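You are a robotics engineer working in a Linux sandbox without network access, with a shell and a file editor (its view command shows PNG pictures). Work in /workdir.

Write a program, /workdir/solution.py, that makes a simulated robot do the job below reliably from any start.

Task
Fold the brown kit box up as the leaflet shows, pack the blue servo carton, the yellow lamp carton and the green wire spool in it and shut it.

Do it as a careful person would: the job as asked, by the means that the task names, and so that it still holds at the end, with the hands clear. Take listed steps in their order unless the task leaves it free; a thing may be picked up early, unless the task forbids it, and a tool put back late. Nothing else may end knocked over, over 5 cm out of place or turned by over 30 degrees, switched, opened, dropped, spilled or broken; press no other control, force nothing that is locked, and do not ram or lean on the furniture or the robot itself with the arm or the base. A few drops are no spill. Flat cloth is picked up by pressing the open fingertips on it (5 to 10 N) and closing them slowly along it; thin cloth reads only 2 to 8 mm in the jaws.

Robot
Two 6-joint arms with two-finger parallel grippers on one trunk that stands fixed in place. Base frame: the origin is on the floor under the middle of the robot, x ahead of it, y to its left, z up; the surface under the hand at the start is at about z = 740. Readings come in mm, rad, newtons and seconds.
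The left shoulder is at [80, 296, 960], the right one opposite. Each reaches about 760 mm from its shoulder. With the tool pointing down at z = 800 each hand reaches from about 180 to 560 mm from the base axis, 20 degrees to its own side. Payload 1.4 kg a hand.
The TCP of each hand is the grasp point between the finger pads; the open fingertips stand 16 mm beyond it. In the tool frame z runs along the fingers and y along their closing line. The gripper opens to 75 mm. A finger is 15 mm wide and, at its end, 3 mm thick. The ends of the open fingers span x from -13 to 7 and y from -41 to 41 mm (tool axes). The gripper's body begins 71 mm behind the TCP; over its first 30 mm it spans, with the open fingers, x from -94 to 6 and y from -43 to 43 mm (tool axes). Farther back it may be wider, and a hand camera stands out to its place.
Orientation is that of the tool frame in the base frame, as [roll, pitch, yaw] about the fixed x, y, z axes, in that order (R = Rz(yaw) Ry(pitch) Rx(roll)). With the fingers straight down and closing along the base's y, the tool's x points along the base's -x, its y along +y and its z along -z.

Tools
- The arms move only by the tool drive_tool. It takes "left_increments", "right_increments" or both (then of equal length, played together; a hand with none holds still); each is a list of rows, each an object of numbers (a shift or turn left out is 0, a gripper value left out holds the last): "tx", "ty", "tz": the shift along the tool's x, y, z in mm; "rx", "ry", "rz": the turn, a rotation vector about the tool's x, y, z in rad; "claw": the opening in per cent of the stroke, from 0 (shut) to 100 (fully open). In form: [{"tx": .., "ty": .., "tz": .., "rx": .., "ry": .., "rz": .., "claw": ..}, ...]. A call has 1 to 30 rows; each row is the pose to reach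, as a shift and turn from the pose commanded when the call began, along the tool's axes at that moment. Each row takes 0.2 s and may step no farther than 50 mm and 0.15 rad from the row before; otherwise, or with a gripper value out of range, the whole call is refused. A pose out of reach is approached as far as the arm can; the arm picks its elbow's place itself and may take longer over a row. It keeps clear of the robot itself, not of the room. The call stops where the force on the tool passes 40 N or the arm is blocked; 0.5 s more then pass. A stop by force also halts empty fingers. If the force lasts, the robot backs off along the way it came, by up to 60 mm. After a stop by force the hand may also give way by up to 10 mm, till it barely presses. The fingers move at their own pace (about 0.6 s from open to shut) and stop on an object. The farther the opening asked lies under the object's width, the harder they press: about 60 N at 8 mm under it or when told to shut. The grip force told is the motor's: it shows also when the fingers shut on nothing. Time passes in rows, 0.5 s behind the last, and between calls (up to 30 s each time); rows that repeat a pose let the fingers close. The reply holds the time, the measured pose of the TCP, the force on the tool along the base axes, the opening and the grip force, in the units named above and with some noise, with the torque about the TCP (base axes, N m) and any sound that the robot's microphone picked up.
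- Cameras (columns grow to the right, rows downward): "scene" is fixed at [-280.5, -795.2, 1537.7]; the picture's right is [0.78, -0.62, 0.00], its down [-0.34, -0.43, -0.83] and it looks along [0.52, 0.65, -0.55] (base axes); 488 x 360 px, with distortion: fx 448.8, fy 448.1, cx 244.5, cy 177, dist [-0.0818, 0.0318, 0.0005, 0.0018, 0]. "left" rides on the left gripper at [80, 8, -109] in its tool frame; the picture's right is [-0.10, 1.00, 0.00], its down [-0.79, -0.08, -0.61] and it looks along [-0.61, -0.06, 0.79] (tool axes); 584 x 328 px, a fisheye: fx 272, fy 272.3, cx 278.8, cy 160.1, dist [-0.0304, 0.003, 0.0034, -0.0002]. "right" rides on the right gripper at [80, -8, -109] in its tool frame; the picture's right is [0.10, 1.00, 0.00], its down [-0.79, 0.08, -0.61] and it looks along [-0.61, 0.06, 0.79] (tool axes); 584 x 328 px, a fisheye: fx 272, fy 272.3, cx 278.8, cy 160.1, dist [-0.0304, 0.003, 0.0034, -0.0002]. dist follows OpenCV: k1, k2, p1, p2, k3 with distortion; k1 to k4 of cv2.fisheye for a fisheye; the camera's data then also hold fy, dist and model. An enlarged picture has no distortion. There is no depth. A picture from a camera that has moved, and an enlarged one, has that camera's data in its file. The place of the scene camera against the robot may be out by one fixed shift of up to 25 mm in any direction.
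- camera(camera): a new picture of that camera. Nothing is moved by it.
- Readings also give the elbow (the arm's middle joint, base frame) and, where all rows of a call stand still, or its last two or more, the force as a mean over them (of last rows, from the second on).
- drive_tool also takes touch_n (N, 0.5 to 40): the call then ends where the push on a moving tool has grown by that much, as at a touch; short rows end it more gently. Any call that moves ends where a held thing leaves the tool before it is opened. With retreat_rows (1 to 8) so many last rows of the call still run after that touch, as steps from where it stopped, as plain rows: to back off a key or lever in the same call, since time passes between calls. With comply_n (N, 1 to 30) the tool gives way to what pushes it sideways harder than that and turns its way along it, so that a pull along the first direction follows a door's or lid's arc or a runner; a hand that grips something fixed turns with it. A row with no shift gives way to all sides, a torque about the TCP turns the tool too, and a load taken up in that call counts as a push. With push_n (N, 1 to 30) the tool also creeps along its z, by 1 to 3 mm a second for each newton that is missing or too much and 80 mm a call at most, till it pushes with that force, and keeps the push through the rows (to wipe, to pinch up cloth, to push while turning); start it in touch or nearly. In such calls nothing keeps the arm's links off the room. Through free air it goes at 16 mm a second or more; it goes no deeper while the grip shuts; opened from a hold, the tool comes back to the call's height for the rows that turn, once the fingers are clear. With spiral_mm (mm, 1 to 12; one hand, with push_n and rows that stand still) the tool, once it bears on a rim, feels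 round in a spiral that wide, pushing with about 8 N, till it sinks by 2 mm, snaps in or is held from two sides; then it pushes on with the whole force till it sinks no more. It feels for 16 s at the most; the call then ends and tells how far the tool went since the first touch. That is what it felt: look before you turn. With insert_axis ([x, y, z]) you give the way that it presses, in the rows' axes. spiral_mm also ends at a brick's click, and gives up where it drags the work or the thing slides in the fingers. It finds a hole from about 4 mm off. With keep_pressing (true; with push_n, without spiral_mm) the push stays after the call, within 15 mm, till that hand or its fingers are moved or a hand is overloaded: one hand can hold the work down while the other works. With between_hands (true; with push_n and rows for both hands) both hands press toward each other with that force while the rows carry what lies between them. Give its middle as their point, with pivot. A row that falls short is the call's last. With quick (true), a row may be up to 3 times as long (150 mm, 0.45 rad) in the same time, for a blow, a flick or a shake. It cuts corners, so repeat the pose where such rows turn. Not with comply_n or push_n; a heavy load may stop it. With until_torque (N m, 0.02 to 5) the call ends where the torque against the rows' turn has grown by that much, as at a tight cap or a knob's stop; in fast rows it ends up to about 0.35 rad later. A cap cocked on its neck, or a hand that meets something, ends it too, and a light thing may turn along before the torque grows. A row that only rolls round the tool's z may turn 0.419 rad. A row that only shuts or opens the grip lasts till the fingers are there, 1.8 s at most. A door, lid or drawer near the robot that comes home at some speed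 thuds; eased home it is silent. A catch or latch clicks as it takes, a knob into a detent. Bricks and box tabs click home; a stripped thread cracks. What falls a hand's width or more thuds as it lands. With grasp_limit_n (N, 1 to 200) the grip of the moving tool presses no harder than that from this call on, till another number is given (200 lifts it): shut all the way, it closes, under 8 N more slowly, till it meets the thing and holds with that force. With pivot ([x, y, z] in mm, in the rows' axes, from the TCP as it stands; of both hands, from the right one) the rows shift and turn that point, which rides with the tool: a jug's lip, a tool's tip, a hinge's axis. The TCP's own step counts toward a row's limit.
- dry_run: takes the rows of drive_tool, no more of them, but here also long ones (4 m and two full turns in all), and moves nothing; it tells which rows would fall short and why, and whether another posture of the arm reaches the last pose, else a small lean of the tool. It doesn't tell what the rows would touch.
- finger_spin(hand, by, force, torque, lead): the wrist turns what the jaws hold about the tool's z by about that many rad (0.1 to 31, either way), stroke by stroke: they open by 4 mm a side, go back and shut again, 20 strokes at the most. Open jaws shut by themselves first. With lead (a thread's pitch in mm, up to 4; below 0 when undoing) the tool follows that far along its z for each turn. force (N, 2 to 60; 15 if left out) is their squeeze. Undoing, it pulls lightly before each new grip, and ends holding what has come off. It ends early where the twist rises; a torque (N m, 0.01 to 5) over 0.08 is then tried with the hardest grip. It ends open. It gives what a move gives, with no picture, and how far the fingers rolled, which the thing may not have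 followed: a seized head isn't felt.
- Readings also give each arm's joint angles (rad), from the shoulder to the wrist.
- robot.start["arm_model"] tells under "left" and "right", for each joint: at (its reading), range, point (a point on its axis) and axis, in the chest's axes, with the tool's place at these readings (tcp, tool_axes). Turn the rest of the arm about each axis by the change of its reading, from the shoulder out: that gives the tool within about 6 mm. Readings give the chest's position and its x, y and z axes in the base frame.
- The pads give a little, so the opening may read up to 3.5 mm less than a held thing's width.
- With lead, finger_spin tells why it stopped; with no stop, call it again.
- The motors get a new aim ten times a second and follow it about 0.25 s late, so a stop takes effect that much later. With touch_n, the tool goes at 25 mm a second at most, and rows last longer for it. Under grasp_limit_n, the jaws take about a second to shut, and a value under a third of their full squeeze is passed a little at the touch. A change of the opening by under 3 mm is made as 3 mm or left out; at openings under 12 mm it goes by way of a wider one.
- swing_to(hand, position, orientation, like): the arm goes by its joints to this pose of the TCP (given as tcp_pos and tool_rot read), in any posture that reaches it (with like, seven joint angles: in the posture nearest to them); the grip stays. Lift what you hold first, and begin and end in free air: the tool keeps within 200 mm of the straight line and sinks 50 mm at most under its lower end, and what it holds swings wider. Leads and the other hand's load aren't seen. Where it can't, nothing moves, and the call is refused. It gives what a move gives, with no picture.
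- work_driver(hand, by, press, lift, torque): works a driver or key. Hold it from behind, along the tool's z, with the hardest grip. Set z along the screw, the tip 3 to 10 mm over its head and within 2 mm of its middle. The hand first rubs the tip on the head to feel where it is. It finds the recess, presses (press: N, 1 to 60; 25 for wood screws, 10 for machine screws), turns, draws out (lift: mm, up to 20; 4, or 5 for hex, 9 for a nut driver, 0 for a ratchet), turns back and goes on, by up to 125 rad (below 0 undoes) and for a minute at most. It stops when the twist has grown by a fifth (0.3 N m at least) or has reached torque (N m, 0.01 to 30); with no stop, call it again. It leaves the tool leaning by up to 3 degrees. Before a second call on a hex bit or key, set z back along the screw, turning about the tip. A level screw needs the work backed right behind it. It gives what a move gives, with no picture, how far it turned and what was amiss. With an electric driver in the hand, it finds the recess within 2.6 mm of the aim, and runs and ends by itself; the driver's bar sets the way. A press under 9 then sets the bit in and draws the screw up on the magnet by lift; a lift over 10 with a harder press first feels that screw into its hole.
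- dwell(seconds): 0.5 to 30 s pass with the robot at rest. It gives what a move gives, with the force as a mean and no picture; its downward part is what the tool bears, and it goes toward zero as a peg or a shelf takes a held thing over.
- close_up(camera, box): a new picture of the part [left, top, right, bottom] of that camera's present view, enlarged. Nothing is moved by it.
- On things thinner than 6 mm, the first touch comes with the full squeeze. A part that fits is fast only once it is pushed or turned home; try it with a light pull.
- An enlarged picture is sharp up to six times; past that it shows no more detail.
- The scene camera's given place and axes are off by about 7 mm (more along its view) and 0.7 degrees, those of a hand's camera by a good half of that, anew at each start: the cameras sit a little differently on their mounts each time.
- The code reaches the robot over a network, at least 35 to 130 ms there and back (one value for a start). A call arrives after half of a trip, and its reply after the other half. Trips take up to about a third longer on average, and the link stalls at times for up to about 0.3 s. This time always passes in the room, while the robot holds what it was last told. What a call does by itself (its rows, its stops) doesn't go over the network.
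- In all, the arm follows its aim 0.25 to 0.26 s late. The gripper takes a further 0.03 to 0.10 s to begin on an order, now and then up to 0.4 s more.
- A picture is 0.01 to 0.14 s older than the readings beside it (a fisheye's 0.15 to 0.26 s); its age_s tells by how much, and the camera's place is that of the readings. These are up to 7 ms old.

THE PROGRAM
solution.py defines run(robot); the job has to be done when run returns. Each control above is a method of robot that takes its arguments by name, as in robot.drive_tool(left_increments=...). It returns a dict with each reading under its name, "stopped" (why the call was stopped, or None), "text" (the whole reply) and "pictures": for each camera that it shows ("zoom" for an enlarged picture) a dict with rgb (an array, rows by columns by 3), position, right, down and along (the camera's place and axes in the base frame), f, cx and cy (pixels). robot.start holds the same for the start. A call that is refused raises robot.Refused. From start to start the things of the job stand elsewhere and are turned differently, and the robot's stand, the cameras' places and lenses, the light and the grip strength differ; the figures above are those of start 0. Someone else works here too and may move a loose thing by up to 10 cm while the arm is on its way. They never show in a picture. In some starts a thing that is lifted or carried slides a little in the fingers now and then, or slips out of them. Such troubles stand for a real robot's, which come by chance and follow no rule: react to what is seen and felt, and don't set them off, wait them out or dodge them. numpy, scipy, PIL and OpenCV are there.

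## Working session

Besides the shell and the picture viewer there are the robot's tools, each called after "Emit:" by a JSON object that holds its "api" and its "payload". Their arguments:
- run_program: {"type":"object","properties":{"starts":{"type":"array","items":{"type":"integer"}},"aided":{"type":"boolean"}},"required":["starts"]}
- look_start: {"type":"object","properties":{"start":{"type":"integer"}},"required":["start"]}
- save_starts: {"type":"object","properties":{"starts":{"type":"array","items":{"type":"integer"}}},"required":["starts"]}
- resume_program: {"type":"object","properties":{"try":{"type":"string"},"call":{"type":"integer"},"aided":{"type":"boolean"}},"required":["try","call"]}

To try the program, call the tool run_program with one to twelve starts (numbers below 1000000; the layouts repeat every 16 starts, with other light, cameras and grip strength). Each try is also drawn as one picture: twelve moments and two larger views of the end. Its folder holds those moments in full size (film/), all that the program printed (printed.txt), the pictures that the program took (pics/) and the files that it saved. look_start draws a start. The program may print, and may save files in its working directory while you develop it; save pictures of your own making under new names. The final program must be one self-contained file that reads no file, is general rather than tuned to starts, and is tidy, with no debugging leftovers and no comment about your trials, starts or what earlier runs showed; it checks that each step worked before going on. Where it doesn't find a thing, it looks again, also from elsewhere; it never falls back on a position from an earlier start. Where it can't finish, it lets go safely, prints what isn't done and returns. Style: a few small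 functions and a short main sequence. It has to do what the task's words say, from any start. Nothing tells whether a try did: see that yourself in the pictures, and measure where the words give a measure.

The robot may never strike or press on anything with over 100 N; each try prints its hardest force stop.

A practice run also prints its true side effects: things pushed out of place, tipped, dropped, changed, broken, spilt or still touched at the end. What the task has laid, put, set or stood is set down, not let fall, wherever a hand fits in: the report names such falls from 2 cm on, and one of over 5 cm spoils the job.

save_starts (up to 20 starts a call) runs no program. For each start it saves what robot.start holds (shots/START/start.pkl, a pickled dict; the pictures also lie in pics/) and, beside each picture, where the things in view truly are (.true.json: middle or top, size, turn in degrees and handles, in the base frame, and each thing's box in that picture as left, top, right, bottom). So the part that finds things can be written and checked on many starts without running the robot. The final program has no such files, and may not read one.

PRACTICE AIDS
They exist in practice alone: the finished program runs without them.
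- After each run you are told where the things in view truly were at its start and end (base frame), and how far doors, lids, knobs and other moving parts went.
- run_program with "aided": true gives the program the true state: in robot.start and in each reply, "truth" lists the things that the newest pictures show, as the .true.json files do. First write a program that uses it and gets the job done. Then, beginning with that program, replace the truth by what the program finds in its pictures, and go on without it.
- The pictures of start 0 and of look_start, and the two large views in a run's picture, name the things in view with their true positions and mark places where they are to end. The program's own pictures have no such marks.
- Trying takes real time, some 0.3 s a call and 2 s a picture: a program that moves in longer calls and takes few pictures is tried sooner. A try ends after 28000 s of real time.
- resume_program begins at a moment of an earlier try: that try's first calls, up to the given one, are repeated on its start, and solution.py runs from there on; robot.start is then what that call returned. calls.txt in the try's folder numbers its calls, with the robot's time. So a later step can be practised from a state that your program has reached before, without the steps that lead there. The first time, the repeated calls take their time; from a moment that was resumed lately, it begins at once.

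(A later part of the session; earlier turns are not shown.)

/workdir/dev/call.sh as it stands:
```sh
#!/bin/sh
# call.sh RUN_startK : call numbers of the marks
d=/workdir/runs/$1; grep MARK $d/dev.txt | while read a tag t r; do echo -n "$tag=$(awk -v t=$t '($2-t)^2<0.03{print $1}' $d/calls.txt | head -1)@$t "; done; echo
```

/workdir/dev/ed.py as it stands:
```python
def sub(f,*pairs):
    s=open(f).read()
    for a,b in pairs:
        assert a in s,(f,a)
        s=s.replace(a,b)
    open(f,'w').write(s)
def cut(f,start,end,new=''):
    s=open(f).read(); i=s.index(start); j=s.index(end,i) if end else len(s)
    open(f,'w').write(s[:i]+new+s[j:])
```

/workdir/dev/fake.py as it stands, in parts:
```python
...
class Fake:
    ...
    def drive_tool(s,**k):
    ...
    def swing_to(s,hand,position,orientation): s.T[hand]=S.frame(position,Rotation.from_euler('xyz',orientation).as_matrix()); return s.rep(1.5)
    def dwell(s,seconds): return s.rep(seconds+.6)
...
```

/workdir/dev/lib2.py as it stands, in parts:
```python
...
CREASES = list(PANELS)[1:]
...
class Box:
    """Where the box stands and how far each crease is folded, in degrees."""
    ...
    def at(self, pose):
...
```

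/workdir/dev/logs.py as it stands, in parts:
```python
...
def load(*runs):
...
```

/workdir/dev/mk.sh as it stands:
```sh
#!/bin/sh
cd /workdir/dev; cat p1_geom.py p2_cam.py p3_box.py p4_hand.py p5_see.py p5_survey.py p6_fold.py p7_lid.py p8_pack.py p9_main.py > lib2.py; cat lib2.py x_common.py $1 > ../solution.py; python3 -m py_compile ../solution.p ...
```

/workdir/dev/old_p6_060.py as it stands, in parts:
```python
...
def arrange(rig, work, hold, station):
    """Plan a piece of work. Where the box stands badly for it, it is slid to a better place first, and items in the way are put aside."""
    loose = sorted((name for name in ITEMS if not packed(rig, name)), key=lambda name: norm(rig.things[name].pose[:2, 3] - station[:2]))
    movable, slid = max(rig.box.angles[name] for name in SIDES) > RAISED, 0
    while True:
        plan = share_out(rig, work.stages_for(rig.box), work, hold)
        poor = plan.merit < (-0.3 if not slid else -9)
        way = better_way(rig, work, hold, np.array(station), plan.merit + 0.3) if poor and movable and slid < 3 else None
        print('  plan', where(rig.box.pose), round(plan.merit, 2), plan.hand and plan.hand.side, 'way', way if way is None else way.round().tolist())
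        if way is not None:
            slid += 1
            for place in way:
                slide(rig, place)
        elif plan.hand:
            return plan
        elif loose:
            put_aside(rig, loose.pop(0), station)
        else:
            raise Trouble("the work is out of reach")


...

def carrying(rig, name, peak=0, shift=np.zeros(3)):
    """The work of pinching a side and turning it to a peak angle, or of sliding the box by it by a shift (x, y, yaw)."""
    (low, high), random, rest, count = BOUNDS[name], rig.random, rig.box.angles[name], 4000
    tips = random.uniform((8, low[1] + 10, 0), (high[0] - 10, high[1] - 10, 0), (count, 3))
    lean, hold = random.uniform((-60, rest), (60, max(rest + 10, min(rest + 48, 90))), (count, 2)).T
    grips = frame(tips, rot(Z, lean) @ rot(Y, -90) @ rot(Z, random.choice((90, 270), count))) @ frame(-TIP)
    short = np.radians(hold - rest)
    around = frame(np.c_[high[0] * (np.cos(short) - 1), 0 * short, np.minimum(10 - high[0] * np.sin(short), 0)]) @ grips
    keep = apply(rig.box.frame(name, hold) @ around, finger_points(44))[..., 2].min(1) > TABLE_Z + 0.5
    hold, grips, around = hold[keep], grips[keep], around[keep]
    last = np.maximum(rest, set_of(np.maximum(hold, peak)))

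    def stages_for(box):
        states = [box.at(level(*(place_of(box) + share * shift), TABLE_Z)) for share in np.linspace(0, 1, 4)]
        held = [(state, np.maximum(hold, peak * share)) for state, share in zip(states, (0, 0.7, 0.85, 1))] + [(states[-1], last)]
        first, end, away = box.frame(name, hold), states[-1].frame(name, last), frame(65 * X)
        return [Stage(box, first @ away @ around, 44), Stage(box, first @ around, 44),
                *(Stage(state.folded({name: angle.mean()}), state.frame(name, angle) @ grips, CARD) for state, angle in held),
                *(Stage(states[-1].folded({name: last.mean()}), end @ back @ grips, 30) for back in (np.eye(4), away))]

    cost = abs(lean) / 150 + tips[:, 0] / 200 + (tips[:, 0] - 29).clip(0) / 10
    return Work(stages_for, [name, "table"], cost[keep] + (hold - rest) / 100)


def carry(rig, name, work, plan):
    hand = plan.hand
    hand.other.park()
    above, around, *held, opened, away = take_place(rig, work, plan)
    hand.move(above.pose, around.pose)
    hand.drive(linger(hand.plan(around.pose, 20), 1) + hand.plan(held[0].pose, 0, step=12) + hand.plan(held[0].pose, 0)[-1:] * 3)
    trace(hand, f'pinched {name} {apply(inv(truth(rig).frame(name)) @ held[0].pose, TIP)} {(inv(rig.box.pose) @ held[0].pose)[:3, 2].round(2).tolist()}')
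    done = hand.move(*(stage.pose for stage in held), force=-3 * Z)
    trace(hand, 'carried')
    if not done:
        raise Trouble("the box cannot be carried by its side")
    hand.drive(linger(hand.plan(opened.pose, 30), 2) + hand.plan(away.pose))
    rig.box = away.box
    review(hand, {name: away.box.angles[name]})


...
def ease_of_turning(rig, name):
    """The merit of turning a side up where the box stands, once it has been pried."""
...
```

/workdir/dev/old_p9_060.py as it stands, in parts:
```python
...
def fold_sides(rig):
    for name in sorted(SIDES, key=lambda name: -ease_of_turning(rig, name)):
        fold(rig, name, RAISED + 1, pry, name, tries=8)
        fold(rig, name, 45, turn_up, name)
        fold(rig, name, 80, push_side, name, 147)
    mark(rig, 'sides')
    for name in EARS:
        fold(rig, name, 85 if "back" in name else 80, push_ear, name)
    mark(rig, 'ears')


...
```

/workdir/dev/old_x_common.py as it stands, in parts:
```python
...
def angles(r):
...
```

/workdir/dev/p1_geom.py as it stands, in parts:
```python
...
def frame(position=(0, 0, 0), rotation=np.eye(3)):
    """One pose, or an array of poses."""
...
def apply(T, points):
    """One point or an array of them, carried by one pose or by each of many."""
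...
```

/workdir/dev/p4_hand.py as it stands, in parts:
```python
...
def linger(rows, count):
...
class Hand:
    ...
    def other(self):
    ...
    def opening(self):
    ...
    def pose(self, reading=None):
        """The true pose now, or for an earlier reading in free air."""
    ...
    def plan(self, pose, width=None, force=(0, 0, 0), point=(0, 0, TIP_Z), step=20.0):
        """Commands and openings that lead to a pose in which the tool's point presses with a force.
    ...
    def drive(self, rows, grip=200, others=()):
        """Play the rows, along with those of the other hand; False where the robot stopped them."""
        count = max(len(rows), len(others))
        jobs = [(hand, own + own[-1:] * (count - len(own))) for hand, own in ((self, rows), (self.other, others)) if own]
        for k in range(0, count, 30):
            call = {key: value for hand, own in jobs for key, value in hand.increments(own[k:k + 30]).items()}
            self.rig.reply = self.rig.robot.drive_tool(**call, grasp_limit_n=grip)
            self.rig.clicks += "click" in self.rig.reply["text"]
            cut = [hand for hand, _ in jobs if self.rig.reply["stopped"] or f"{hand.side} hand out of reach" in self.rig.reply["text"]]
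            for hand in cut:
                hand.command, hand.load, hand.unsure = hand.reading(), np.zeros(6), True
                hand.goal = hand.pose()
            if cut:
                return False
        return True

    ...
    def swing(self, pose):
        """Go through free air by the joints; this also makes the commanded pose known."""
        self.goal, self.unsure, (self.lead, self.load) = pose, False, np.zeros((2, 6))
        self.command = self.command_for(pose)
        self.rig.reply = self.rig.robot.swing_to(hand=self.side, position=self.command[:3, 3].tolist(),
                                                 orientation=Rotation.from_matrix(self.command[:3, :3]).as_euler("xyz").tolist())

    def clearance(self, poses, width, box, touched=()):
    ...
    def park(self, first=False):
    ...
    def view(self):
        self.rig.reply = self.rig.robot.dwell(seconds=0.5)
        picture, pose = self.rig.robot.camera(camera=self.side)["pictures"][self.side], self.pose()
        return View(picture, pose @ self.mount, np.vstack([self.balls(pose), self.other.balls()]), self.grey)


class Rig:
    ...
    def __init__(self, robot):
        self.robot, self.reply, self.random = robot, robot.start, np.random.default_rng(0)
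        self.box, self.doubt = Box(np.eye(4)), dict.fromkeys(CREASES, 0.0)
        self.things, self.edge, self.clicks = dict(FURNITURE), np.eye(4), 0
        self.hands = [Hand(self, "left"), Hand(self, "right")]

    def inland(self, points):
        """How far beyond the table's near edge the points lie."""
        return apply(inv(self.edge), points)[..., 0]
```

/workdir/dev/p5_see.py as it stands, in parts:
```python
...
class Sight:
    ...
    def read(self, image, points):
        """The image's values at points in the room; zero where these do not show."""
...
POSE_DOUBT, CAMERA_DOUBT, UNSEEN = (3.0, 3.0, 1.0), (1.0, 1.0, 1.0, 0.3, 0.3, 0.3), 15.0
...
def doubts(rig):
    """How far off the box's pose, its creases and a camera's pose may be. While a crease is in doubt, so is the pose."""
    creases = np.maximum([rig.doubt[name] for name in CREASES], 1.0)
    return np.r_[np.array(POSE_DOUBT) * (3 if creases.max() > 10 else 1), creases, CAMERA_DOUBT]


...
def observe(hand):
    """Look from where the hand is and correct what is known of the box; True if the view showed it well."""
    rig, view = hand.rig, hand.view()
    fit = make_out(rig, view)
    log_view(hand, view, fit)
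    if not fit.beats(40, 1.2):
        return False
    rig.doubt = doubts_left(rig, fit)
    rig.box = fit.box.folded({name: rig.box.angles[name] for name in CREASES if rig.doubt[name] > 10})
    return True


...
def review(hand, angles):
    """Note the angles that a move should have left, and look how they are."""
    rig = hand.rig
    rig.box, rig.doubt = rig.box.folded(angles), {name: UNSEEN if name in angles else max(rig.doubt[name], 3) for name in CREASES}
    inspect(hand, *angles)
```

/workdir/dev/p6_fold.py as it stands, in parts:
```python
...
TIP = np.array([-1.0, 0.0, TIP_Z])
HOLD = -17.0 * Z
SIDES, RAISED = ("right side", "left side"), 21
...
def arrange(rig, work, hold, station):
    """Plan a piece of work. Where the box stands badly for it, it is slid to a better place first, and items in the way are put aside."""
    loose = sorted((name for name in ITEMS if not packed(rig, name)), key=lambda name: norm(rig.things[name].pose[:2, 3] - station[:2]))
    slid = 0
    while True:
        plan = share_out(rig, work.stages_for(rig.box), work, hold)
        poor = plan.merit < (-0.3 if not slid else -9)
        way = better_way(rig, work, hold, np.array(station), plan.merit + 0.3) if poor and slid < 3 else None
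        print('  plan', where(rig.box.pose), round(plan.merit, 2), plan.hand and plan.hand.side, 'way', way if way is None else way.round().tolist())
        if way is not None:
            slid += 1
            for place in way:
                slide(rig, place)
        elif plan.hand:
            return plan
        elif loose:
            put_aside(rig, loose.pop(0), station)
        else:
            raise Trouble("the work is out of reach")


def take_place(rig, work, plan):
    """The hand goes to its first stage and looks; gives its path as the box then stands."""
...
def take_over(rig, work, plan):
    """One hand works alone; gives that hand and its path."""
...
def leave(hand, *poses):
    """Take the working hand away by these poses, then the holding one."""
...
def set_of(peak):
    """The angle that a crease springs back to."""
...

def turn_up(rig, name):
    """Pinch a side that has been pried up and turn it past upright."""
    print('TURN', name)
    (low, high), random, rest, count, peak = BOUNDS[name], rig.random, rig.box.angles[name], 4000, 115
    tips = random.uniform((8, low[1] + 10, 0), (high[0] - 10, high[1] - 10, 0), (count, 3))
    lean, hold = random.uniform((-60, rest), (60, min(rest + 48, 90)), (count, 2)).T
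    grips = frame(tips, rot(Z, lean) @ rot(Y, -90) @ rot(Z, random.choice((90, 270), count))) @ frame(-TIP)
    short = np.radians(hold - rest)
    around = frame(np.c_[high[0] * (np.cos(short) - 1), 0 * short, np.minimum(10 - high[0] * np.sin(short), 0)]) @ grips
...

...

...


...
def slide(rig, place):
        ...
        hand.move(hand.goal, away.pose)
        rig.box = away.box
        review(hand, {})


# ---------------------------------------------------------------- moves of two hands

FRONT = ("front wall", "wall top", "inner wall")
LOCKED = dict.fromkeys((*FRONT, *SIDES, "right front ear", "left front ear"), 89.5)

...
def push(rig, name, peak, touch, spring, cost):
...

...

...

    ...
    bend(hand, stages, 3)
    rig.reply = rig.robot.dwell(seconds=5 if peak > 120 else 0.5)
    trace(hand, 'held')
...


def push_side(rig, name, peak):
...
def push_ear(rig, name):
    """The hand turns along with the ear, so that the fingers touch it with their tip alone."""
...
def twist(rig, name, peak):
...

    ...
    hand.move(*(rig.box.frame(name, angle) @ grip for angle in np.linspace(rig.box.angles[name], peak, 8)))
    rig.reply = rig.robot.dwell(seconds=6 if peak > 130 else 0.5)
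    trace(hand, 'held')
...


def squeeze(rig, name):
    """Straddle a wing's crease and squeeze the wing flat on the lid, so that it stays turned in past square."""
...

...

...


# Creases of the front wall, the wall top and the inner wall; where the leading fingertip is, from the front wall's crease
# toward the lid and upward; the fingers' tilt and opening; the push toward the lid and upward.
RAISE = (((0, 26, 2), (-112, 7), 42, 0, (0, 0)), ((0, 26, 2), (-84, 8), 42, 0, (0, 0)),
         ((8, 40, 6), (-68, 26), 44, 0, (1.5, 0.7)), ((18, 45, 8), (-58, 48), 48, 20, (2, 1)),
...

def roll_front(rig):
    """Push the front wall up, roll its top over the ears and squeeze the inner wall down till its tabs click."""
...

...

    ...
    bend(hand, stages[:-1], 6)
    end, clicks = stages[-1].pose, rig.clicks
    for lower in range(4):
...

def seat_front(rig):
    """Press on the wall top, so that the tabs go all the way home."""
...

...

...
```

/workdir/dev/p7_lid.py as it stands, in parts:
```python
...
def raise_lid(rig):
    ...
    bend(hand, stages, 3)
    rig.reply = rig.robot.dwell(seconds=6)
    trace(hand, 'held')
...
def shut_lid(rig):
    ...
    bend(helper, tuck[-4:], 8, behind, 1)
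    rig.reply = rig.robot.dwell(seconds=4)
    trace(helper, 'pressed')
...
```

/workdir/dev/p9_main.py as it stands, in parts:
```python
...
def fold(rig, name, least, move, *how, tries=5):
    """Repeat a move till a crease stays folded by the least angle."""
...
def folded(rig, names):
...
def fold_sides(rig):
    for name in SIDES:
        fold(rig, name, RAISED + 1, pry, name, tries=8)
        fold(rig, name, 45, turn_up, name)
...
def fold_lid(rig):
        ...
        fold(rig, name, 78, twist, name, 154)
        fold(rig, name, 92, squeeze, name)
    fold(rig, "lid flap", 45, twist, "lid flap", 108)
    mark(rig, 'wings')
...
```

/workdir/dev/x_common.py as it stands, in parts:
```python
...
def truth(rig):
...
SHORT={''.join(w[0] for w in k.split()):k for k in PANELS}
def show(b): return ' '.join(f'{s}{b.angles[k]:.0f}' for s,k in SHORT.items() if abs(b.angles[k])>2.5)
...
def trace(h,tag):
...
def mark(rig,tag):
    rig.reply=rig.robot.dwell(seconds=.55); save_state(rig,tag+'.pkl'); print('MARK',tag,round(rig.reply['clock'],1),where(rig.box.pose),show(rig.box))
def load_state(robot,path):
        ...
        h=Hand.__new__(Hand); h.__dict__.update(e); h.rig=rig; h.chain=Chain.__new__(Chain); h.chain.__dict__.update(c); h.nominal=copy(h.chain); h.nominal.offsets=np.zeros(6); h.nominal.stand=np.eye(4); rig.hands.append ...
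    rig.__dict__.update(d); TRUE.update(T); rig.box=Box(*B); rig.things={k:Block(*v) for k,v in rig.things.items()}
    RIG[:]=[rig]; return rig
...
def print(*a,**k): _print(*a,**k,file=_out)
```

```bash
cd /workdir/dev; cp p6_fold.py old_p6_062.py; python3 - <<'E'
from ed import *
old=open('old_p6_060.py').read()
def part(a,b): i=old.index(a); return old[i:old.index(b,i)]
cut('p6_fold.py','def turn_up(rig','# ---------------------------------------------------------------- moves of two hands',part('def carrying(rig','# ---------------------------------------------------------------- moves of two hands'))
cut('p6_fold.py','def squeeze(rig','# Creases of the front wall')
cut('p6_fold.py','RAISE = (((0','def roll_front',part('RAISE = (((0','def roll_front'))
sub('p6_fold.py',
("""    slid = 0
    while True:""","""    movable, slid = max(rig.box.angles[name] for name in SIDES) > RAISED, 0
    while True:"""),
("if poor and slid < 3 else None","if poor and movable and slid < 3 else None"),
("""    hand = plan.hand
    hand.other.park()
    above, around, *held, opened, away = take_place(rig, work, plan)
""","""    hand, (above, around, *held, opened, away) = take_over(rig, work, plan)
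"""),
("""    lean, hold = random.uniform((-60, rest), (60, max(rest + 10, min(rest + 48, 90))), (count, 2)).T
""","""    least, most = (86, 87) if rig.locked else (rest, max(rest + 10, min(rest + 48, 90)))
    lean, hold = random.uniform((-60, least), (60, most), (count, 2)).T
"""),
("""    last = np.maximum(rest, set_of(np.maximum(hold, peak)))
""","""    last = np.maximum(least, set_of(np.maximum(hold, peak)))
"""),
("""    rig.box = away.box
    review(hand, {name: away.box.angles[name]})
""","""    rig.box = away.box.folded(rig.locked)
    review(hand, {} if rig.locked else {name: away.box.angles[name]})
"""),
("""LOCKED = dict.fromkeys((*FRONT, *SIDES, "right front ear", "left front ear"), 89.5)""",
 """LOCKED = dict.fromkeys((*FRONT[1:], *SIDES, "right front ear", "left front ear"), 89.5)"""),
)
cut('p6_fold.py','    end, clicks = stages[-1].pose, rig.clicks','def seat_front','''    click_home(hand, stages[-1].pose)
    loose, rig.locked = rig.box, LOCKED
    review(hand, {"front wall": 88})
    if rig.box.angles["front wall"] < 75:
        rig.box, rig.locked = loose.at(rig.box.pose), {}
        review(hand, dict(zip(FRONT, (50, 32, 70))))


def click_home(hand, end):
    rig, clicks = hand.rig, hand.rig.clicks
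    for lower in range(4):
        hand.drive(linger(hand.plan(frame(-lower * Z) @ end, 0), 8))
        trace(hand, f'squeezed')
        if hand.opening() < 11:
            break
        hand.drive(linger(hand.plan(frame(-(lower + 1) * Z) @ end, hand.opening() + 12), 3))
    for grip, down in ((13, 18), (10, 16), (8, 12), (6, 10)):
        if rig.clicks == clicks:
            hand.drive(linger(hand.plan(end, 0, -down * Z, TIP), 6), grip)
            trace(hand, f'eased {grip}')
    hand.drive(linger(hand.plan(end, 30), 2))
    leave(hand, frame(90 * Z) @ end)


''')
sub('p6_fold.py',("rig.reply = rig.robot.dwell(seconds=5 if peak > 120 else 0.5)",'rig.ask("dwell", seconds=5 if peak > 120 else 0.5)'),
("rig.reply = rig.robot.dwell(seconds=6 if peak > 130 else 0.5)",'rig.ask("dwell", seconds=6 if peak > 130 else 0.5)'))
sub('p7_lid.py',("rig.reply = rig.robot.dwell(seconds=6)",'rig.ask("dwell", seconds=6)'),("rig.reply = rig.robot.dwell(seconds=4)",'rig.ask("dwell", seconds=4)'))
sub('p4_hand.py',("""            self.rig.reply = self.rig.robot.drive_tool(**call, grasp_limit_n=grip)
            self.rig.clicks += "click" in self.rig.reply["text"]
""","""            self.rig.ask("drive_tool", **call, grasp_limit_n=grip)
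"""),
("""        self.rig.reply = self.rig.robot.swing_to(hand=self.side, position=self.command[:3, 3].tolist(),
                                                 orientation=Rotation.from_matrix(self.command[:3, :3]).as_euler("xyz").tolist())
""","""        self.rig.ask("swing_to", hand=self.side, position=self.command[:3, 3].tolist(),
                     orientation=Rotation.from_matrix(self.command[:3, :3]).as_euler("xyz").tolist())
"""),
("self.rig.reply = self.rig.robot.dwell(seconds=0.5)",'self.rig.ask("dwell", seconds=0.5)'),
("""        self.box, self.doubt = Box(np.eye(4)), dict.fromkeys(CREASES, 0.0)
""","""        self.box, self.doubt, self.locked = Box(np.eye(4)), dict.fromkeys(CREASES, 0.0), {}
"""),
("""    def inland(self""","""    def ask(self, control, **arguments):
        self.reply = getattr(self.robot, control)(**arguments)
        self.clicks += self.reply["text"].count("click")

    def inland(self"""))
sub('p5_see.py',("""    creases = np.maximum([rig.doubt[name] for name in CREASES], 1.0)
""","""    creases = np.maximum([rig.doubt[name] * (name not in rig.locked) for name in CREASES], 1.0)
"""),
("""    rig.box = fit.box.folded({name: rig.box.angles[name] for name in CREASES if rig.doubt[name] > 10})
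""","""    rig.box = fit.box.folded({name: rig.box.angles[name] for name in CREASES if rig.doubt[name] > 10} | rig.locked)
"""),
("""    rig.box, rig.doubt = rig.box.folded(angles), {name: UNSEEN if name in angles else max(rig.doubt[name], 3) for name in CREASES}
""","""    rig.box = rig.box.folded(angles | rig.locked)
    rig.doubt = {name: UNSEEN if name in angles else max(rig.doubt[name], 3) for name in CREASES}
"""))
sub('p9_main.py',("""    for name in SIDES:
        fold(rig, name, RAISED + 1""","""    for name in sorted(SIDES, key=lambda name: -ease_of_turning(rig, name)):
        fold(rig, name, RAISED + 1"""),("""        fold(rig, name, 92, squeeze, name)
""",""))
sub('x_common.py',("rig.__dict__.update(d);","rig.locked={}; rig.__dict__.update(d);"),("rig.reply=rig.robot.dwell(seconds=.55)","rig.ask('dwell',seconds=.55)"))
E
grep -n "heard\|click" ../runs/059_start0/dev.txt ../runs/059_start2/dev.txt ../runs/058_start10/dev.txt | cut -c1-220; python3 --version
cat > x26.py <<'E'
def fine(h,tag):
    t=truth(h.rig); a=t.angles; tip=apply(inv(h.rig.box.pose)@h.pose(),TIP)
    print('  F',tag,f"w{h.opening():.1f} g{h.rig.reply[h.side+'_gripper_force']}",' '.join(f'{s}{a[SHORT[s]]:.1f}' for s in('fw','wt','iw','rs','ls')),tip,h.rig.clicks,(h.rig.reply['stopped'] or '')[:40])
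def click_home(hand,end):
    rig=hand.rig; clicks=rig.clicks; fine(hand,'start')
    top=frame(6*Z)@end
    hand.drive(linger(hand.plan(top,0),8)); fine(hand,'squeezed')
    for grip,down,z in ((12,10,6),(12,24,2),(12,24,-4),(8,24,-4),(6,24,-6),(4,24,-6)):
        if rig.clicks==clicks:
            hand.drive(linger(hand.plan(frame(z*Z)@end,0,-down*Z,TIP,step=8),6),grip); fine(hand,f'{grip} {down} {z}')
    hand.drive(linger(hand.plan(end,13),4)); fine(hand,'13')
    hand.drive(linger(hand.plan(end,30),2)); fine(hand,'30')
    leave(hand,frame(90*Z)@end)
def main(robot):
    rig=load_state(robot,'059_start3/pried.pkl')
    roll_front(rig); print('after roll',show(truth(rig)))
    if rig.locked: seat_front(rig)
    print('DONE',show(truth(rig)))
E
./mk.sh x26.py
```

```text
../runs/059_start0/dev.txt:314:  SAYS 896.7 heard: click, click
../runs/059_start2/dev.txt:345:  SAYS 1014.4 heard: click, click
../runs/058_start10/dev.txt:343:  SAYS 840.5 heard: click, click
Python 3.13.15
```

Emit:
{"api": "resume_program", "payload": {"try": "059_start3", "call": 360, "aided": true}}

```text
start 3: the program ran to its end; ended at 828 s after 65 calls; force stops 0; side effects: none; picture: runs/063_start3/film.png
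truly, at the start (base frame, mm): brown kit box middle [404.0, -113.0, 741.0], turned 167.0 degrees; blue servo carton middle [562.0, 172.0, 751.0], turned -151.0 degrees; brown kit box inside top [404.0, -115.0, 743.0], turned 167.0 degrees; yellow lamp carton middle [562.0, 286.0, 750.0], turned 54.0 degrees; green wire spool middle [420.0, 173.0, 751.0], turned -69.0 degrees; brown kit box right side middle [292.0, -87.0, 741.0], turned to 0.0 degrees (shut 90.0, open 0.0); brown kit box right front ear middle [317.0, 18.0, 741.0], turned to -0.0 degrees (shut 90.0, open 0.0); brown kit box front wall middle [429.0, -10.0, 741.0], turned to -0.0 degrees (shut 90.0, open 0.0); brown kit box right back ear middle [268.0, -189.0, 741.0], turned to 0.0 degrees (shut 90.0, open 0.0); brown kit box wall top middle [435.0, 16.0, 741.0], turned to -0.0 degrees (shut 90.0, open 0.0); brown kit box back wall middle [380.0, -216.0, 741.0], turned to -0.0 degrees (shut 90.0, open 0.0); brown kit box inner wall middle [441.0, 43.0, 741.0], turned to 0.0 degrees (shut 90.0, open 0.0); brown kit box left side middle [517.0, -140.0, 741.0], turned to 0.0 degrees (shut 90.0, open 0.0); brown kit box left front ear middle [542.0, -35.0, 741.0], turned to -0.0 degrees (shut 90.0, open 0.0); brown kit box right lid wing middle [254.0, -293.0, 741.0], turned to 0.0 degrees (shut 90.0, open 0.0); brown kit box left back ear middle [493.0, -242.0, 741.0], turned to 0.0 degrees (shut 90.0, open 0.0)
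truly, at the end (base frame, mm): brown kit box middle [404.0, -132.0, 741.0], turned 160.0 degrees; blue servo carton middle [562.0, 172.0, 751.0], turned -151.0 degrees; brown kit box inside top [403.0, -134.0, 743.0], turned 160.0 degrees; yellow lamp carton middle [562.0, 286.0, 750.0], turned 54.0 degrees; green wire spool middle [420.0, 173.0, 751.0], turned -69.0 degrees; brown kit box right front ear middle [369.0, -36.0, 768.0], turned to 88.8 degrees (shut 90.0, open 0.0); brown kit box inner wall middle [434.0, -48.0, 795.0], turned to 69.5 degrees (shut 90.0, open 0.0); brown kit box right side middle [315.0, -101.0, 766.0], turned to 84.1 degrees (shut 90.0, open 0.0); brown kit box wall top middle [441.0, -27.0, 783.0], turned to 35.2 degrees (shut 90.0, open 0.0); brown kit box front wall middle [436.0, -41.0, 761.0], turned to 51.8 degrees (shut 90.0, open 0.0); brown kit box right back ear middle [315.0, -182.0, 768.0], turned to 94.2 degrees (shut 90.0, open 0.0); brown kit box left front ear middle [492.0, -80.0, 769.0], turned to 88.8 degrees (shut 90.0, open 0.0); brown kit box left side middle [493.0, -164.0, 766.0], turned to 83.6 degrees (shut 90.0, open 0.0); brown kit box back wall middle [369.0, -232.0, 742.0], turned to 0.1 degrees (shut 90.0, open 0.0); brown kit box left back ear middle [441.0, -230.0, 768.0], turned to 86.2 degrees (shut 90.0, open 0.0); brown kit box lid flap middle [303.0, -417.0, 742.0], turned to 0.0 degrees (shut 90.0, open 0.0)
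truly, parts that move: brown kit box right side turns from 90 (shut) to 0 (open) degrees: 0 at the start, 0 to 88.1 on the way, 84.1 at the end; brown kit box right front ear turns from 90 (shut) to 0 (open) degrees: -0 at the start, -0 to 98.9 on the way, 88.8 at the end; brown kit box front wall turns from 90 (shut) to 0 (open) degrees: -0 at the start, -0.1 to 91.4 on the way, 51.8 at the end; brown kit box right back ear turns from 90 (shut) to 0 (open) degrees: 0 at the start, 0 to 94.3 on the way, 94.2 at the end; brown kit box wall top turns from 90 (shut) to 0 (open) degrees: -0 at the start, -0 to 67 on the way, 35.2 at the end; brown kit box back wall turns from 90 (shut) to 0 (open) degrees: -0 at the start, -0 to 0.3 on the way, 0.1 at the end; brown kit box inner wall turns from 90 (shut) to 0 (open) degrees: 0 at the start, 0 to 117.1 on the way, 69.5 at the end; brown kit box left side turns from 90 (shut) to 0 (open) degrees: 0 at the start, 0 to 88.1 on the way, 83.6 at the end
```

```bash
cd /workdir/dev; cut -c1-170 ../runs/063_start3/dev.txt | tail -48
```

```text
ROLL
  plan (395,-137,163) 0.03 left way None
    see0 r t715 124/11 (394,-138,163)  | true (398,-132,163)  
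  hold right [-46.8  32.4   3. ] [-0.09, -0.15, -0.98]
    see1 l t723 86/38 (392,-140,163)  | true (398,-132,163)  | amiss l
  work left [[0.85, 0.35, -0.39], [-0.53, 0.57, -0.63], [18.39, -206.94, 27.44]]
     . [0. 0. 0.] [0. 0. 0.] lag[-0.8  1.   0.8] [-0. -0. -0.]   
     . [0. 0. 0.] [-0.2  0.2 -0.1] lag[ 0.1 -0.9  0.4] [ 0.5 -0.6  0.1]   
     . [0. 0. 0.] [ 0.  -0.1  0.2] lag[ 0.4 -0.4 -0.7] [-0.2  0.2  0. ]   
     . [-0.   1.5  0.7] [ 0.  -0.1  0.1] lag[ 0.4 -0.1 -3.2] [ 0.6 -0.3  0.1]   fw4 wt42 iw10
     . [-0.  2.  1.] [-0.4  0.4 -0.6] lag[1.  0.7 2.6] [ 0.9 -0.6  0. ]   fw17 wt44 iw10
     . [-0.  2.  1.] [ 0.1 -0.   0. ] lag[ 1.3  0.4 -1.1] [ 0.9 -0.6  0.1] w25  fw38 wt46 iw11
     . [-0.   1.5  0. ] [ 0.1  0.1 -0.1] lag[ 2.9  1.5 -3.7] [ 0.6 -0.5  0.1] w50  fw52 wt52 iw13
     . [-0.   1.5 -1.8] [-0.1  0.6 -0.6] lag[ 2.3 -0.7 -3.8] [ 0.8 -0.5  0. ] w46  fw66 wt55 iw14 rfe85
     . [-0.   2.  -2.5] [-0.1  0.6 -0.9] lag[ 2.9 -2.2 -2.4] [ 1.  -0.6 -0. ] w44  fw74 wt57 iw14 rfe86
     . [-0.   3.5 -3. ] [ 0.6 -0.1 -0.6] lag[ 2.  -2.6 -2.2] [ 1.3 -0.3 -0.1] w44  fw82 wt54 iw13 rfe88
     . [-0.  5. -4.] [ 1.1 -0.8 -0.2] lag[ 0.3 -2.1  0.1] [ 1.5 -0.4 -0.3] w41  fw91 wt51 iw12 rfe99 lfe101
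     . [-0.  4. -6.] [ 1.5 -1.5  0.2] lag[ 0.6 -1.7  0.4] [ 1.2 -0.3 -0.2] w41  fw91 wt55 iw13 rfe99 lfe101
     . [ 0.  0. -6.] [ 2.  -2.1  0.7] lag[ 1.   3.4 -1.5] [-0.4  1.1  0.4] w41  fw89 wt58 iw15 rfe96 lfe95
     . [ 0. -1. -8.] [ 1.4 -1.2 -0.1] lag[-1.8  9.6  3.1] [-0.6  1.3  0.2] w41  fw91 wt66 iw31 rs86 rfe98 lfe98
     . [ 0. -1. -8.] [ 0.7  0.1 -1. ] lag[-1.2  9.3  2.2] [-0.5  1.4  0.1] w41  fw91 wt67 iw31 rs86 rfe98 lfe98
     . [ 0. -1. -9.] [-0.1  1.5 -1.9] lag[-16.8   7.1  27.8] [ 0.8 -0.4 -0.1] w41  fw88 wt67 iw77 rs87 rfe89 ls87
     . [ 0. -1. -9.] [1.  0.5 1.8] lag[-22.2   5.4  28.9] [0.4 0.4 0. ] w41  fw88 wt65 iw80 rs87 rfe89 ls87
     . [ 0. -1. -9.] [ 1.6 -0.4  5.2] lag[-23.8   5.   20. ] [-0.3  0.9  0.1] w38  fw88 wt65 iw80 rs87 rfe89 ls87
     . [ 0.  0. -9.] [ 0.6 -0.5  5.9] lag[-24.1   6.8  17.9] [-0.1  0.9  0.1] w30  fw88 wt63 iw91 rs87 rfe89 ls87
     . [ 0.  0. -9.] [-0.6 -0.4  6. ] lag[-23.    7.4  15.6] [ 0.3 -0.7 -0.2] w24  fw89 wt63 iw100 rs87 rfe90 ls87
  SAYS 749.4 stopped in row 3 (left hand): the held thing left the tool; the commanded pose is now the measured one
     . [ 0.  0. -6.] [-1.8 -0.1  5.7] lag[0. 0. 0.] [ 1.5 -1.1  1. ] w15 stopped in row 3 (left hand):  fw90 wt61 iw112 rs88 rfe90 ls88
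  F start w15.3 g1.8 fw89.7 wt60.6 iw112.0 rs87.8 ls87.8 [ 24.1 -80.5   9.5] 0 stopped in row 3 (left hand): the held t
  F squeezed w8.4 g50.8 fw90.4 wt62.6 iw117.1 rs88.1 ls88.1 [ 22.  -80.9  10.4] 0 
  F 12 10 6 w8.9 g12.4 fw90.4 wt62.6 iw117.1 rs88.1 ls88.1 [ 20.4 -80.5  10.9] 0 
  F 12 24 2 w8.9 g13.4 fw90.4 wt62.9 iw116.8 rs88.1 ls88.1 [ 20.1 -80.2  12. ] 0 
  F 12 24 -4 w9.0 g13.2 fw90.4 wt63.3 iw116.4 rs88.1 ls88.1 [ 19.6 -79.9  11.9] 0 
  F 8 24 -4 w9.1 g9.0 fw90.3 wt63.9 iw115.8 rs88.1 ls88.1 [ 19.3 -79.8   9.1] 0 
  F 6 24 -6 w9.1 g8.8 fw90.3 wt63.9 iw115.8 rs88.1 ls88.1 [ 19.2 -79.6   9.1] 0 
  F 4 24 -6 w9.1 g5.3 fw90.3 wt63.9 iw115.8 rs88.1 ls88.1 [ 19.4 -79.7   8.9] 0 
  F 13 w13.2 g2.3 fw90.1 wt58.9 iw116.1 rs87.9 ls87.9 [ 15.9 -82.9  10. ] 0 
  F 30 w30.4 g0.5 fw88.0 wt52.0 iw101.0 rs87.8 ls87.8 [ 11.1 -77.4  12.7] 0 
    see2 l t780 104/35 (397,-138,159) fw28 bw-2 l2 rs86 rbe93 | true (404,-132,160) fw52 wt35 iw70 ls84 
    see3 l t790 112/49 (397,-138,159) fw50 rs87 | true (404,-132,160) wt35 iw70 ls84 | amiss iw
    see4 r t802 97/33 (395,-135,160) fw93 | true (404,-132,160) fw52 wt35 iw70 rs84 ls84 
    see5 r t808 138/120 (393,-135,161) fw49 | true (404,-132,160) wt35 iw70 rs84 ls84 | amiss iw rfe ls lfe
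    see6 l t820 91/60 (397,-135,160) fw54 | true (404,-132,160) wt35 iw70 rs84 ls84 | amiss iw rfe lfe
    see7 l t825 156/75 (398,-136,160) fw52 rs85 | true (404,-132,160) wt35 iw70 ls84 | amiss iw rfe lfe
TROUBLE the box cannot be made out
MARK end 828.2 (398,-136,160) fw88 wt90 iw90 rs90 rfe90 rbe93 ls90 lfe90 lbe87
```

```bash
cd /workdir/dev; ./call.sh 059_start3; cat > an41.py <<'E'
import pickle,sys
K=['right side','left side','right front ear','left front ear','right back ear','left back ear','front wall','wall top','inner wall']
for run in sys.argv[1:]:
    L=pickle.load(open(f'/workdir/runs/{run}/log.pkl','rb')); last=None; print(run,'  rs ls rfe lfe rbe lbe fw wt iw')
    for n,e in enumerate(L):
        a=e['true'][1]; v=[a[k] for k in K]
        if max(v[:2])>70 and a['front wall']<45 and (last is None or max(abs(x-y) for x,y in zip(v[:4],last))>1.5): print(n,round(e['clock']),' '.join(f'{x:5.1f}' for x in v)); last=v
E
python3 an41.py 059_start0 059_start2 059_start3; grep -h "held " ../runs/059_start[023]/dev.txt | head -30 | cut -c1-100 | tr '\n' ';'
sed -i 's/rig.ask("dwell", seconds=5 if peak > 120 else 0.5)/rig.ask("dwell", seconds=SETTLE if peak > 120 else 0.5)/; s/^HOLD = -17.0 \* Z/HOLD, SETTLE = -17.0 * Z, 5/' p6_fold.py
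cat > x27.py <<'E'
def main(robot):
    global SETTLE
    rig=load_state(robot,'059_start3/sides.pkl')
    def tell(): print('  NOW',' '.join(f'{s}{truth(rig).angles[SHORT[s]]:.1f}' for s in('rs','ls','rfe','lfe','rbe','lbe')))
    tell()
    SETTLE=30; push_side(rig,'right side',147); tell()
    SETTLE=5; push_side(rig,'left side',155); tell()
    SETTLE=30; push_side(rig,'left side',155); tell()
    SETTLE=30; push_ear(rig,'left back ear'); tell()
E
./mk.sh x27.py
```

```text
surveyed=57@87.0 sides=171@341.3 ears=280@531.8 pried=360@707.2 end=598@1044.4 
059_start0   rs ls rfe lfe rbe lbe fw wt iw
20 165  83.6   0.8  -8.0   0.2  -8.0   0.3   0.1  -0.0  -0.0
22 194  83.4  18.6  -8.0   0.2  -8.0   0.3   0.3  -0.0  -0.0
24 215  82.9  29.4  -8.0   0.2  -8.0   0.3   0.2  -0.1  -0.0
28 267  83.3  53.7  -8.0   0.2  -8.0   0.3   0.4  -0.0  -0.0
31 310  83.3  84.0  -7.9  -7.4  -8.0  -7.4   0.1  -0.0  -0.0
34 356  83.3  73.7  -7.9  -7.4  -7.9  89.3   0.1  -0.0  -0.0
37 399  74.4  73.7  94.5  -7.4  -7.9  89.3   0.1  -0.0  -0.0
42 463  71.5  73.7  94.4  -7.4  96.4  89.2   0.1  -0.0  -0.0
45 503  71.5  74.3  94.4  95.7  96.4  89.2   0.1  -0.0  -0.0
48 539  84.1  74.3  94.4  95.7  96.3  89.2   0.1  -0.0  -0.0
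51 569  84.1  84.5  94.4  95.7  96.3  89.2   0.1  -0.0  -0.0
57 640  83.8  84.5  93.2  86.5  94.9  88.0  -0.1  26.0   1.1
059_start2   rs ls rfe lfe rbe lbe fw wt iw
26 240  83.4   0.3  -6.7   0.3  -6.7   0.1   0.2  -0.0  -0.0
28 270  83.3   3.8  -6.7   0.3  -6.7   0.2   0.1  -0.0  -0.0
30 294  83.1  13.2  -6.7   0.3  -6.7   0.2   0.1  -0.0  -0.0
32 317  82.8  18.6  -6.6   0.3  -6.7   0.2   0.2  -0.0  -0.0
34 340  82.4  26.7  -6.6   0.3  -6.7   0.2   0.2  -0.0  -0.0
38 391  82.5  46.0  -6.6   0.3  -6.6   0.2   0.4  -0.0  -0.0
43 457  83.4  85.8  -6.6 -12.7  -6.6 -12.6   0.1  -0.0  -0.0
47 509  83.4  78.4  -6.6 -12.7  -6.6  85.6   0.1  -0.0  -0.0
50 550  74.6  78.4  94.7 -12.6  -6.6  85.6   0.1  -0.0  -0.0
55 620  69.6  78.4  94.6 -12.6  95.2  85.5   0.1  -0.0  -0.0
60 681  69.6  73.6  94.6  94.1  95.2  85.5   0.1  -0.0  -0.0
65 740  83.9  73.6  94.5  93.9  95.2  85.4   0.1  -0.0  -0.0
68 773  83.9  86.4  94.5  93.9  95.2  85.4   0.1  -0.0  -0.0
059_start3   rs ls rfe lfe rbe lbe fw wt iw
22 191  83.6   0.5  -7.3   0.2  -7.3   0.8   0.1  -0.0  -0.0
24 217  83.4   9.9  -7.3   0.2  -7.3   0.8   0.2  -0.0  -0.0
26 241  82.9  29.4  -7.3   0.2  -7.3   0.8   0.2  -0.0  -0.0
30 295  83.3  53.6  -7.3   0.2  -7.3   0.8   0.3  -0.0  -0.0
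33 340  83.2  83.2  -7.3  -5.1  -7.3  -5.1   0.1  -0.0  -0.0
36 382  83.2  74.9  -7.2  -5.0  -7.2  87.6   0.1  -0.0  -0.0
39 424  74.6  74.9  94.7  -5.0  -7.2  87.6   0.1  -0.0  -0.0
44 488  69.0  74.9  94.7  -5.0  95.7  87.5   0.0  -0.0  -0.0
47 530  69.0  73.0  94.6  92.4  95.6  87.4   0.0  -0.0  -0.0
49 556  71.0  73.0  94.6  92.2  95.6  87.4   0.0   0.0  -0.0
52 595  84.1  73.0  94.6  92.2  95.6  87.4   0.0   0.0  -0.0
55 631  84.0  83.6  94.6  92.2  95.5  87.3   0.1   0.0  -0.0
57 656  83.8  83.5  83.7  91.9  95.1  87.0  -0.1  12.8   0.1
59 678  83.7  83.4  80.7  91.6  94.7  86.7  -0.2  16.8   3.7
     . held   rs144 rfe-22 rbe-22;     . held   ls144 lfe-20 lbe-20;     . held   ls74 lbe152;     . held   rs74 rfe161;     . held   rbe164;     . held   lfe164;     . held   rs92;     . held   ls92;  SAYS 678.5 stopped in row 1 (left hand): the held thing left the tool; the commanded pose is now t;     . held   wt77 iw102 bw89 l23 rbe95;     . held w2  wt81 rlw154;     . held w2  wt81 lf6 rfe90 llw152;     . held w2  fw90 wt81 iw98 lf115 rfe90;  SAYS 1242.8 stopped in row 2 (left hand): the held thing left the tool; the commanded pose is now ;  SAYS 1244.3 stopped in row 3 (left hand): the held thing left the tool; the commanded pose is now ;  SAYS 1247.1 stopped in row 6 (left hand): the held thing left the tool; the commanded pose is now ;  SAYS 183.5 stopped in row 2 (left hand): the held thing left the tool; the commanded pose is now t;     . held   rs143 rfe-20 rbe-20;     . held   ls147 lfe-29 lbe-29;     . held   ls78 lbe145;     . held   wt-0 rs75 rfe160;     . held   wt-0 rs70 rbe162 lfe-13;     . held   ls74 lfe160;     . held   wt-0 rs92;     . held   wt-0 iw-0 ls92;  SAYS 862.5 stopped in row 1 (left hand): the held thing left the tool; the commanded pose is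 now t;     . held   wt84 iw95 bw90 l21 lbe90;     . held w3  fw89 wt84 iw95 l19 rfe90 rlw148;     . held w2  wt84 iw95 lf9 rfe90 llw153;     . held w2  wt84 iw95 bw38 l24 lf113 rfe90 llw87;
```

Emit:
{"api": "resume_program", "payload": {"try": "059_start3", "call": 171, "aided": true}}

```text
start 3: the program ran to its end; ended at 596 s after 97 calls; force stops 0; side effects: none; picture: runs/064_start3/film.png
truly, at the start (base frame, mm): brown kit box middle [404.0, -113.0, 741.0], turned 167.0 degrees; blue servo carton middle [562.0, 172.0, 751.0], turned -151.0 degrees; brown kit box inside top [404.0, -115.0, 743.0], turned 167.0 degrees; yellow lamp carton middle [562.0, 286.0, 750.0], turned 54.0 degrees; green wire spool middle [420.0, 173.0, 751.0], turned -69.0 degrees; brown kit box right side middle [292.0, -87.0, 741.0], turned to 0.0 degrees (shut 90.0, open 0.0); brown kit box right front ear middle [317.0, 18.0, 741.0], turned to -0.0 degrees (shut 90.0, open 0.0); brown kit box front wall middle [429.0, -10.0, 741.0], turned to -0.0 degrees (shut 90.0, open 0.0); brown kit box right back ear middle [268.0, -189.0, 741.0], turned to 0.0 degrees (shut 90.0, open 0.0); brown kit box wall top middle [435.0, 16.0, 741.0], turned to -0.0 degrees (shut 90.0, open 0.0); brown kit box back wall middle [380.0, -216.0, 741.0], turned to -0.0 degrees (shut 90.0, open 0.0); brown kit box inner wall middle [441.0, 43.0, 741.0], turned to 0.0 degrees (shut 90.0, open 0.0); brown kit box left side middle [517.0, -140.0, 741.0], turned to 0.0 degrees (shut 90.0, open 0.0); brown kit box left front ear middle [542.0, -35.0, 741.0], turned to -0.0 degrees (shut 90.0, open 0.0); brown kit box right lid wing middle [254.0, -293.0, 741.0], turned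 to 0.0 degrees (shut 90.0, open 0.0); brown kit box left back ear middle [493.0, -242.0, 741.0], turned to 0.0 degrees (shut 90.0, open 0.0)
truly, at the end (base frame, mm): brown kit box middle [380.0, -72.0, 741.0], turned 147.0 degrees; blue servo carton middle [562.0, 172.0, 751.0], turned -151.0 degrees; brown kit box inside top [379.0, -73.0, 743.0], turned 147.0 degrees; yellow lamp carton middle [562.0, 286.0, 750.0], turned 54.0 degrees; green wire spool middle [420.0, 173.0, 751.0], turned -69.0 degrees; brown kit box right side middle [302.0, -21.0, 766.0], turned to 87.1 degrees (shut 90.0, open 0.0); brown kit box right front ear middle [354.0, 72.0, 765.0], turned to -12.9 degrees (shut 90.0, open 0.0); brown kit box front wall middle [437.0, 17.0, 742.0], turned to 1.0 degrees (shut 90.0, open 0.0); brown kit box left side middle [454.0, -120.0, 766.0], turned to 96.1 degrees (shut 90.0, open 0.0); brown kit box left back ear middle [396.0, -208.0, 765.0], turned to 2.3 degrees (shut 90.0, open 0.0); brown kit box wall top middle [452.0, 40.0, 742.0], turned to -0.0 degrees (shut 90.0, open 0.0); brown kit box inner wall middle [466.0, 63.0, 743.0], turned to -0.0 degrees (shut 90.0, open 0.0); brown kit box back wall middle [322.0, -160.0, 742.0], turned to 0.0 degrees (shut 90.0, open 0.0); brown kit box left front ear middle [525.0, -47.0, 768.0], turned to -43.8 degrees (shut 90.0, open 0.0); brown kit box right back ear middle [240.0, -106.0, 765.0], turned to -12.9 degrees (shut 90.0, open 0.0); brown kit box left lid wing middle [355.0, -305.0, 742.0], turned to 0.3 degrees (shut 90.0, open 0.0)
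truly, parts that move: brown kit box right side turns from 90 (shut) to 0 (open) degrees: 0 at the start, 0 to 146.2 on the way, 87.1 at the end; brown kit box right front ear turns from 90 (shut) to 0 (open) degrees: -0 at the start, -27.9 to -0 on the way, -12.9 at the end; brown kit box front wall turns from 90 (shut) to 0 (open) degrees: -0 at the start, -0 to 1.8 on the way, 1 at the end; brown kit box right back ear turns from 90 (shut) to 0 (open) degrees: 0 at the start, -27.9 to 0.1 on the way, -12.9 at the end; brown kit box wall top turns from 90 (shut) to 0 (open) degrees: -0 at the start, -0 to -0 on the way, -0 at the end; brown kit box back wall turns from 90 (shut) to 0 (open) degrees: -0 at the start, -7.1 to 0.4 on the way, 0 at the end; brown kit box inner wall turns from 90 (shut) to 0 (open) degrees: 0 at the start, 0 to 0 on the way, -0 at the end; brown kit box left side turns from 90 (shut) to 0 (open) degrees: 0 at the start, 0 to 160.7 on the way, 96.1 at the end
```

```bash
cd /workdir/dev; grep -v "see\|plan\|hold\|work" ../runs/064_start3/dev.txt | cut -c1-130 | grep -B2 "held\|NOW\|TROUBLE"
```

```text
  NOW rs83.2 ls83.2 rfe-7.3 lfe-5.1 rbe-7.3 lbe-5.1
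--
     . [-3.9  0.  -3.9] [ 0.6 -0.4  1.2] lag[3.3 1.1 1.8] [ 0.4 -1.4  0.2]   rs137 llw0
     . [ -7.9   0.  -12.2] [ 1.3 -0.7  2.1] lag[ 1.1  0.2 -0.4] [ 1.1 -2.1  0.4]   rs144 rfe-20 rbe-20 llw0
     . held   rs146 rfe-28 rbe-28 llw0
  NOW rs87.2 ls83.1 rfe-13.0 lfe-5.0 rbe-13.0 lbe-5.0
--
     . [  8.9  -0.  -19. ] [ 0.4 -0.2  1.1] lag[ 7.9 -1.8  1.6] [ 2.3 -0.4 -0.9]   rbe-13 ls152 lfe-44 lbe-44
     . [  8.9  -0.  -19. ] [ 1.2 -0.5  1. ] lag[ 6.6 -0.8  5.9] [ 2.8 -0.  -1. ]   rbe-13 ls160 lfe-76 lbe-76
     . held   rbe-13 ls161 lfe-78 lbe-78
  NOW rs87.2 ls95.2 rfe-13.0 lfe-43.4 rbe-13.0 lbe-43.4
--
     . [ 6.1 -0.  -8. ] [-0.7  0.1  1.8] lag[-4.9 -3.6  6.2] [ 0.6 -0.9 -0.6]   ls154 lfe-59 lbe-59
     . [  8.4  -0.  -17.9] [-1.1  0.1  2.8] lag[-2.1 -2.7  3.2] [ 1.1 -1.1 -1. ]   ls160 lfe-77 lbe-77
     . held   ls160 lfe-78 lbe-77
  NOW rs87.1 ls96.0 rfe-13.0 lfe-44.1 rbe-13.0 lbe-44.1
--
     . [-2.1 -0.7  0.2] [ 2.3  0.1 -1.1] lag[ 4.1  4.4 -3.8] [ 3.7 -0.4  0.1]   ls128 lbe-3
     . [-2.1 -0.7  0.2] [ 2.6  0.8 -0.7] lag[ 4.   3.5 -3.4] [ 3.5 -0.4  0.1]   ls128 lbe-3
     . held   ls128 lbe-3
  NOW rs87.1 ls96.1 rfe-12.9 lfe-43.8 rbe-12.9 lbe2.3
```

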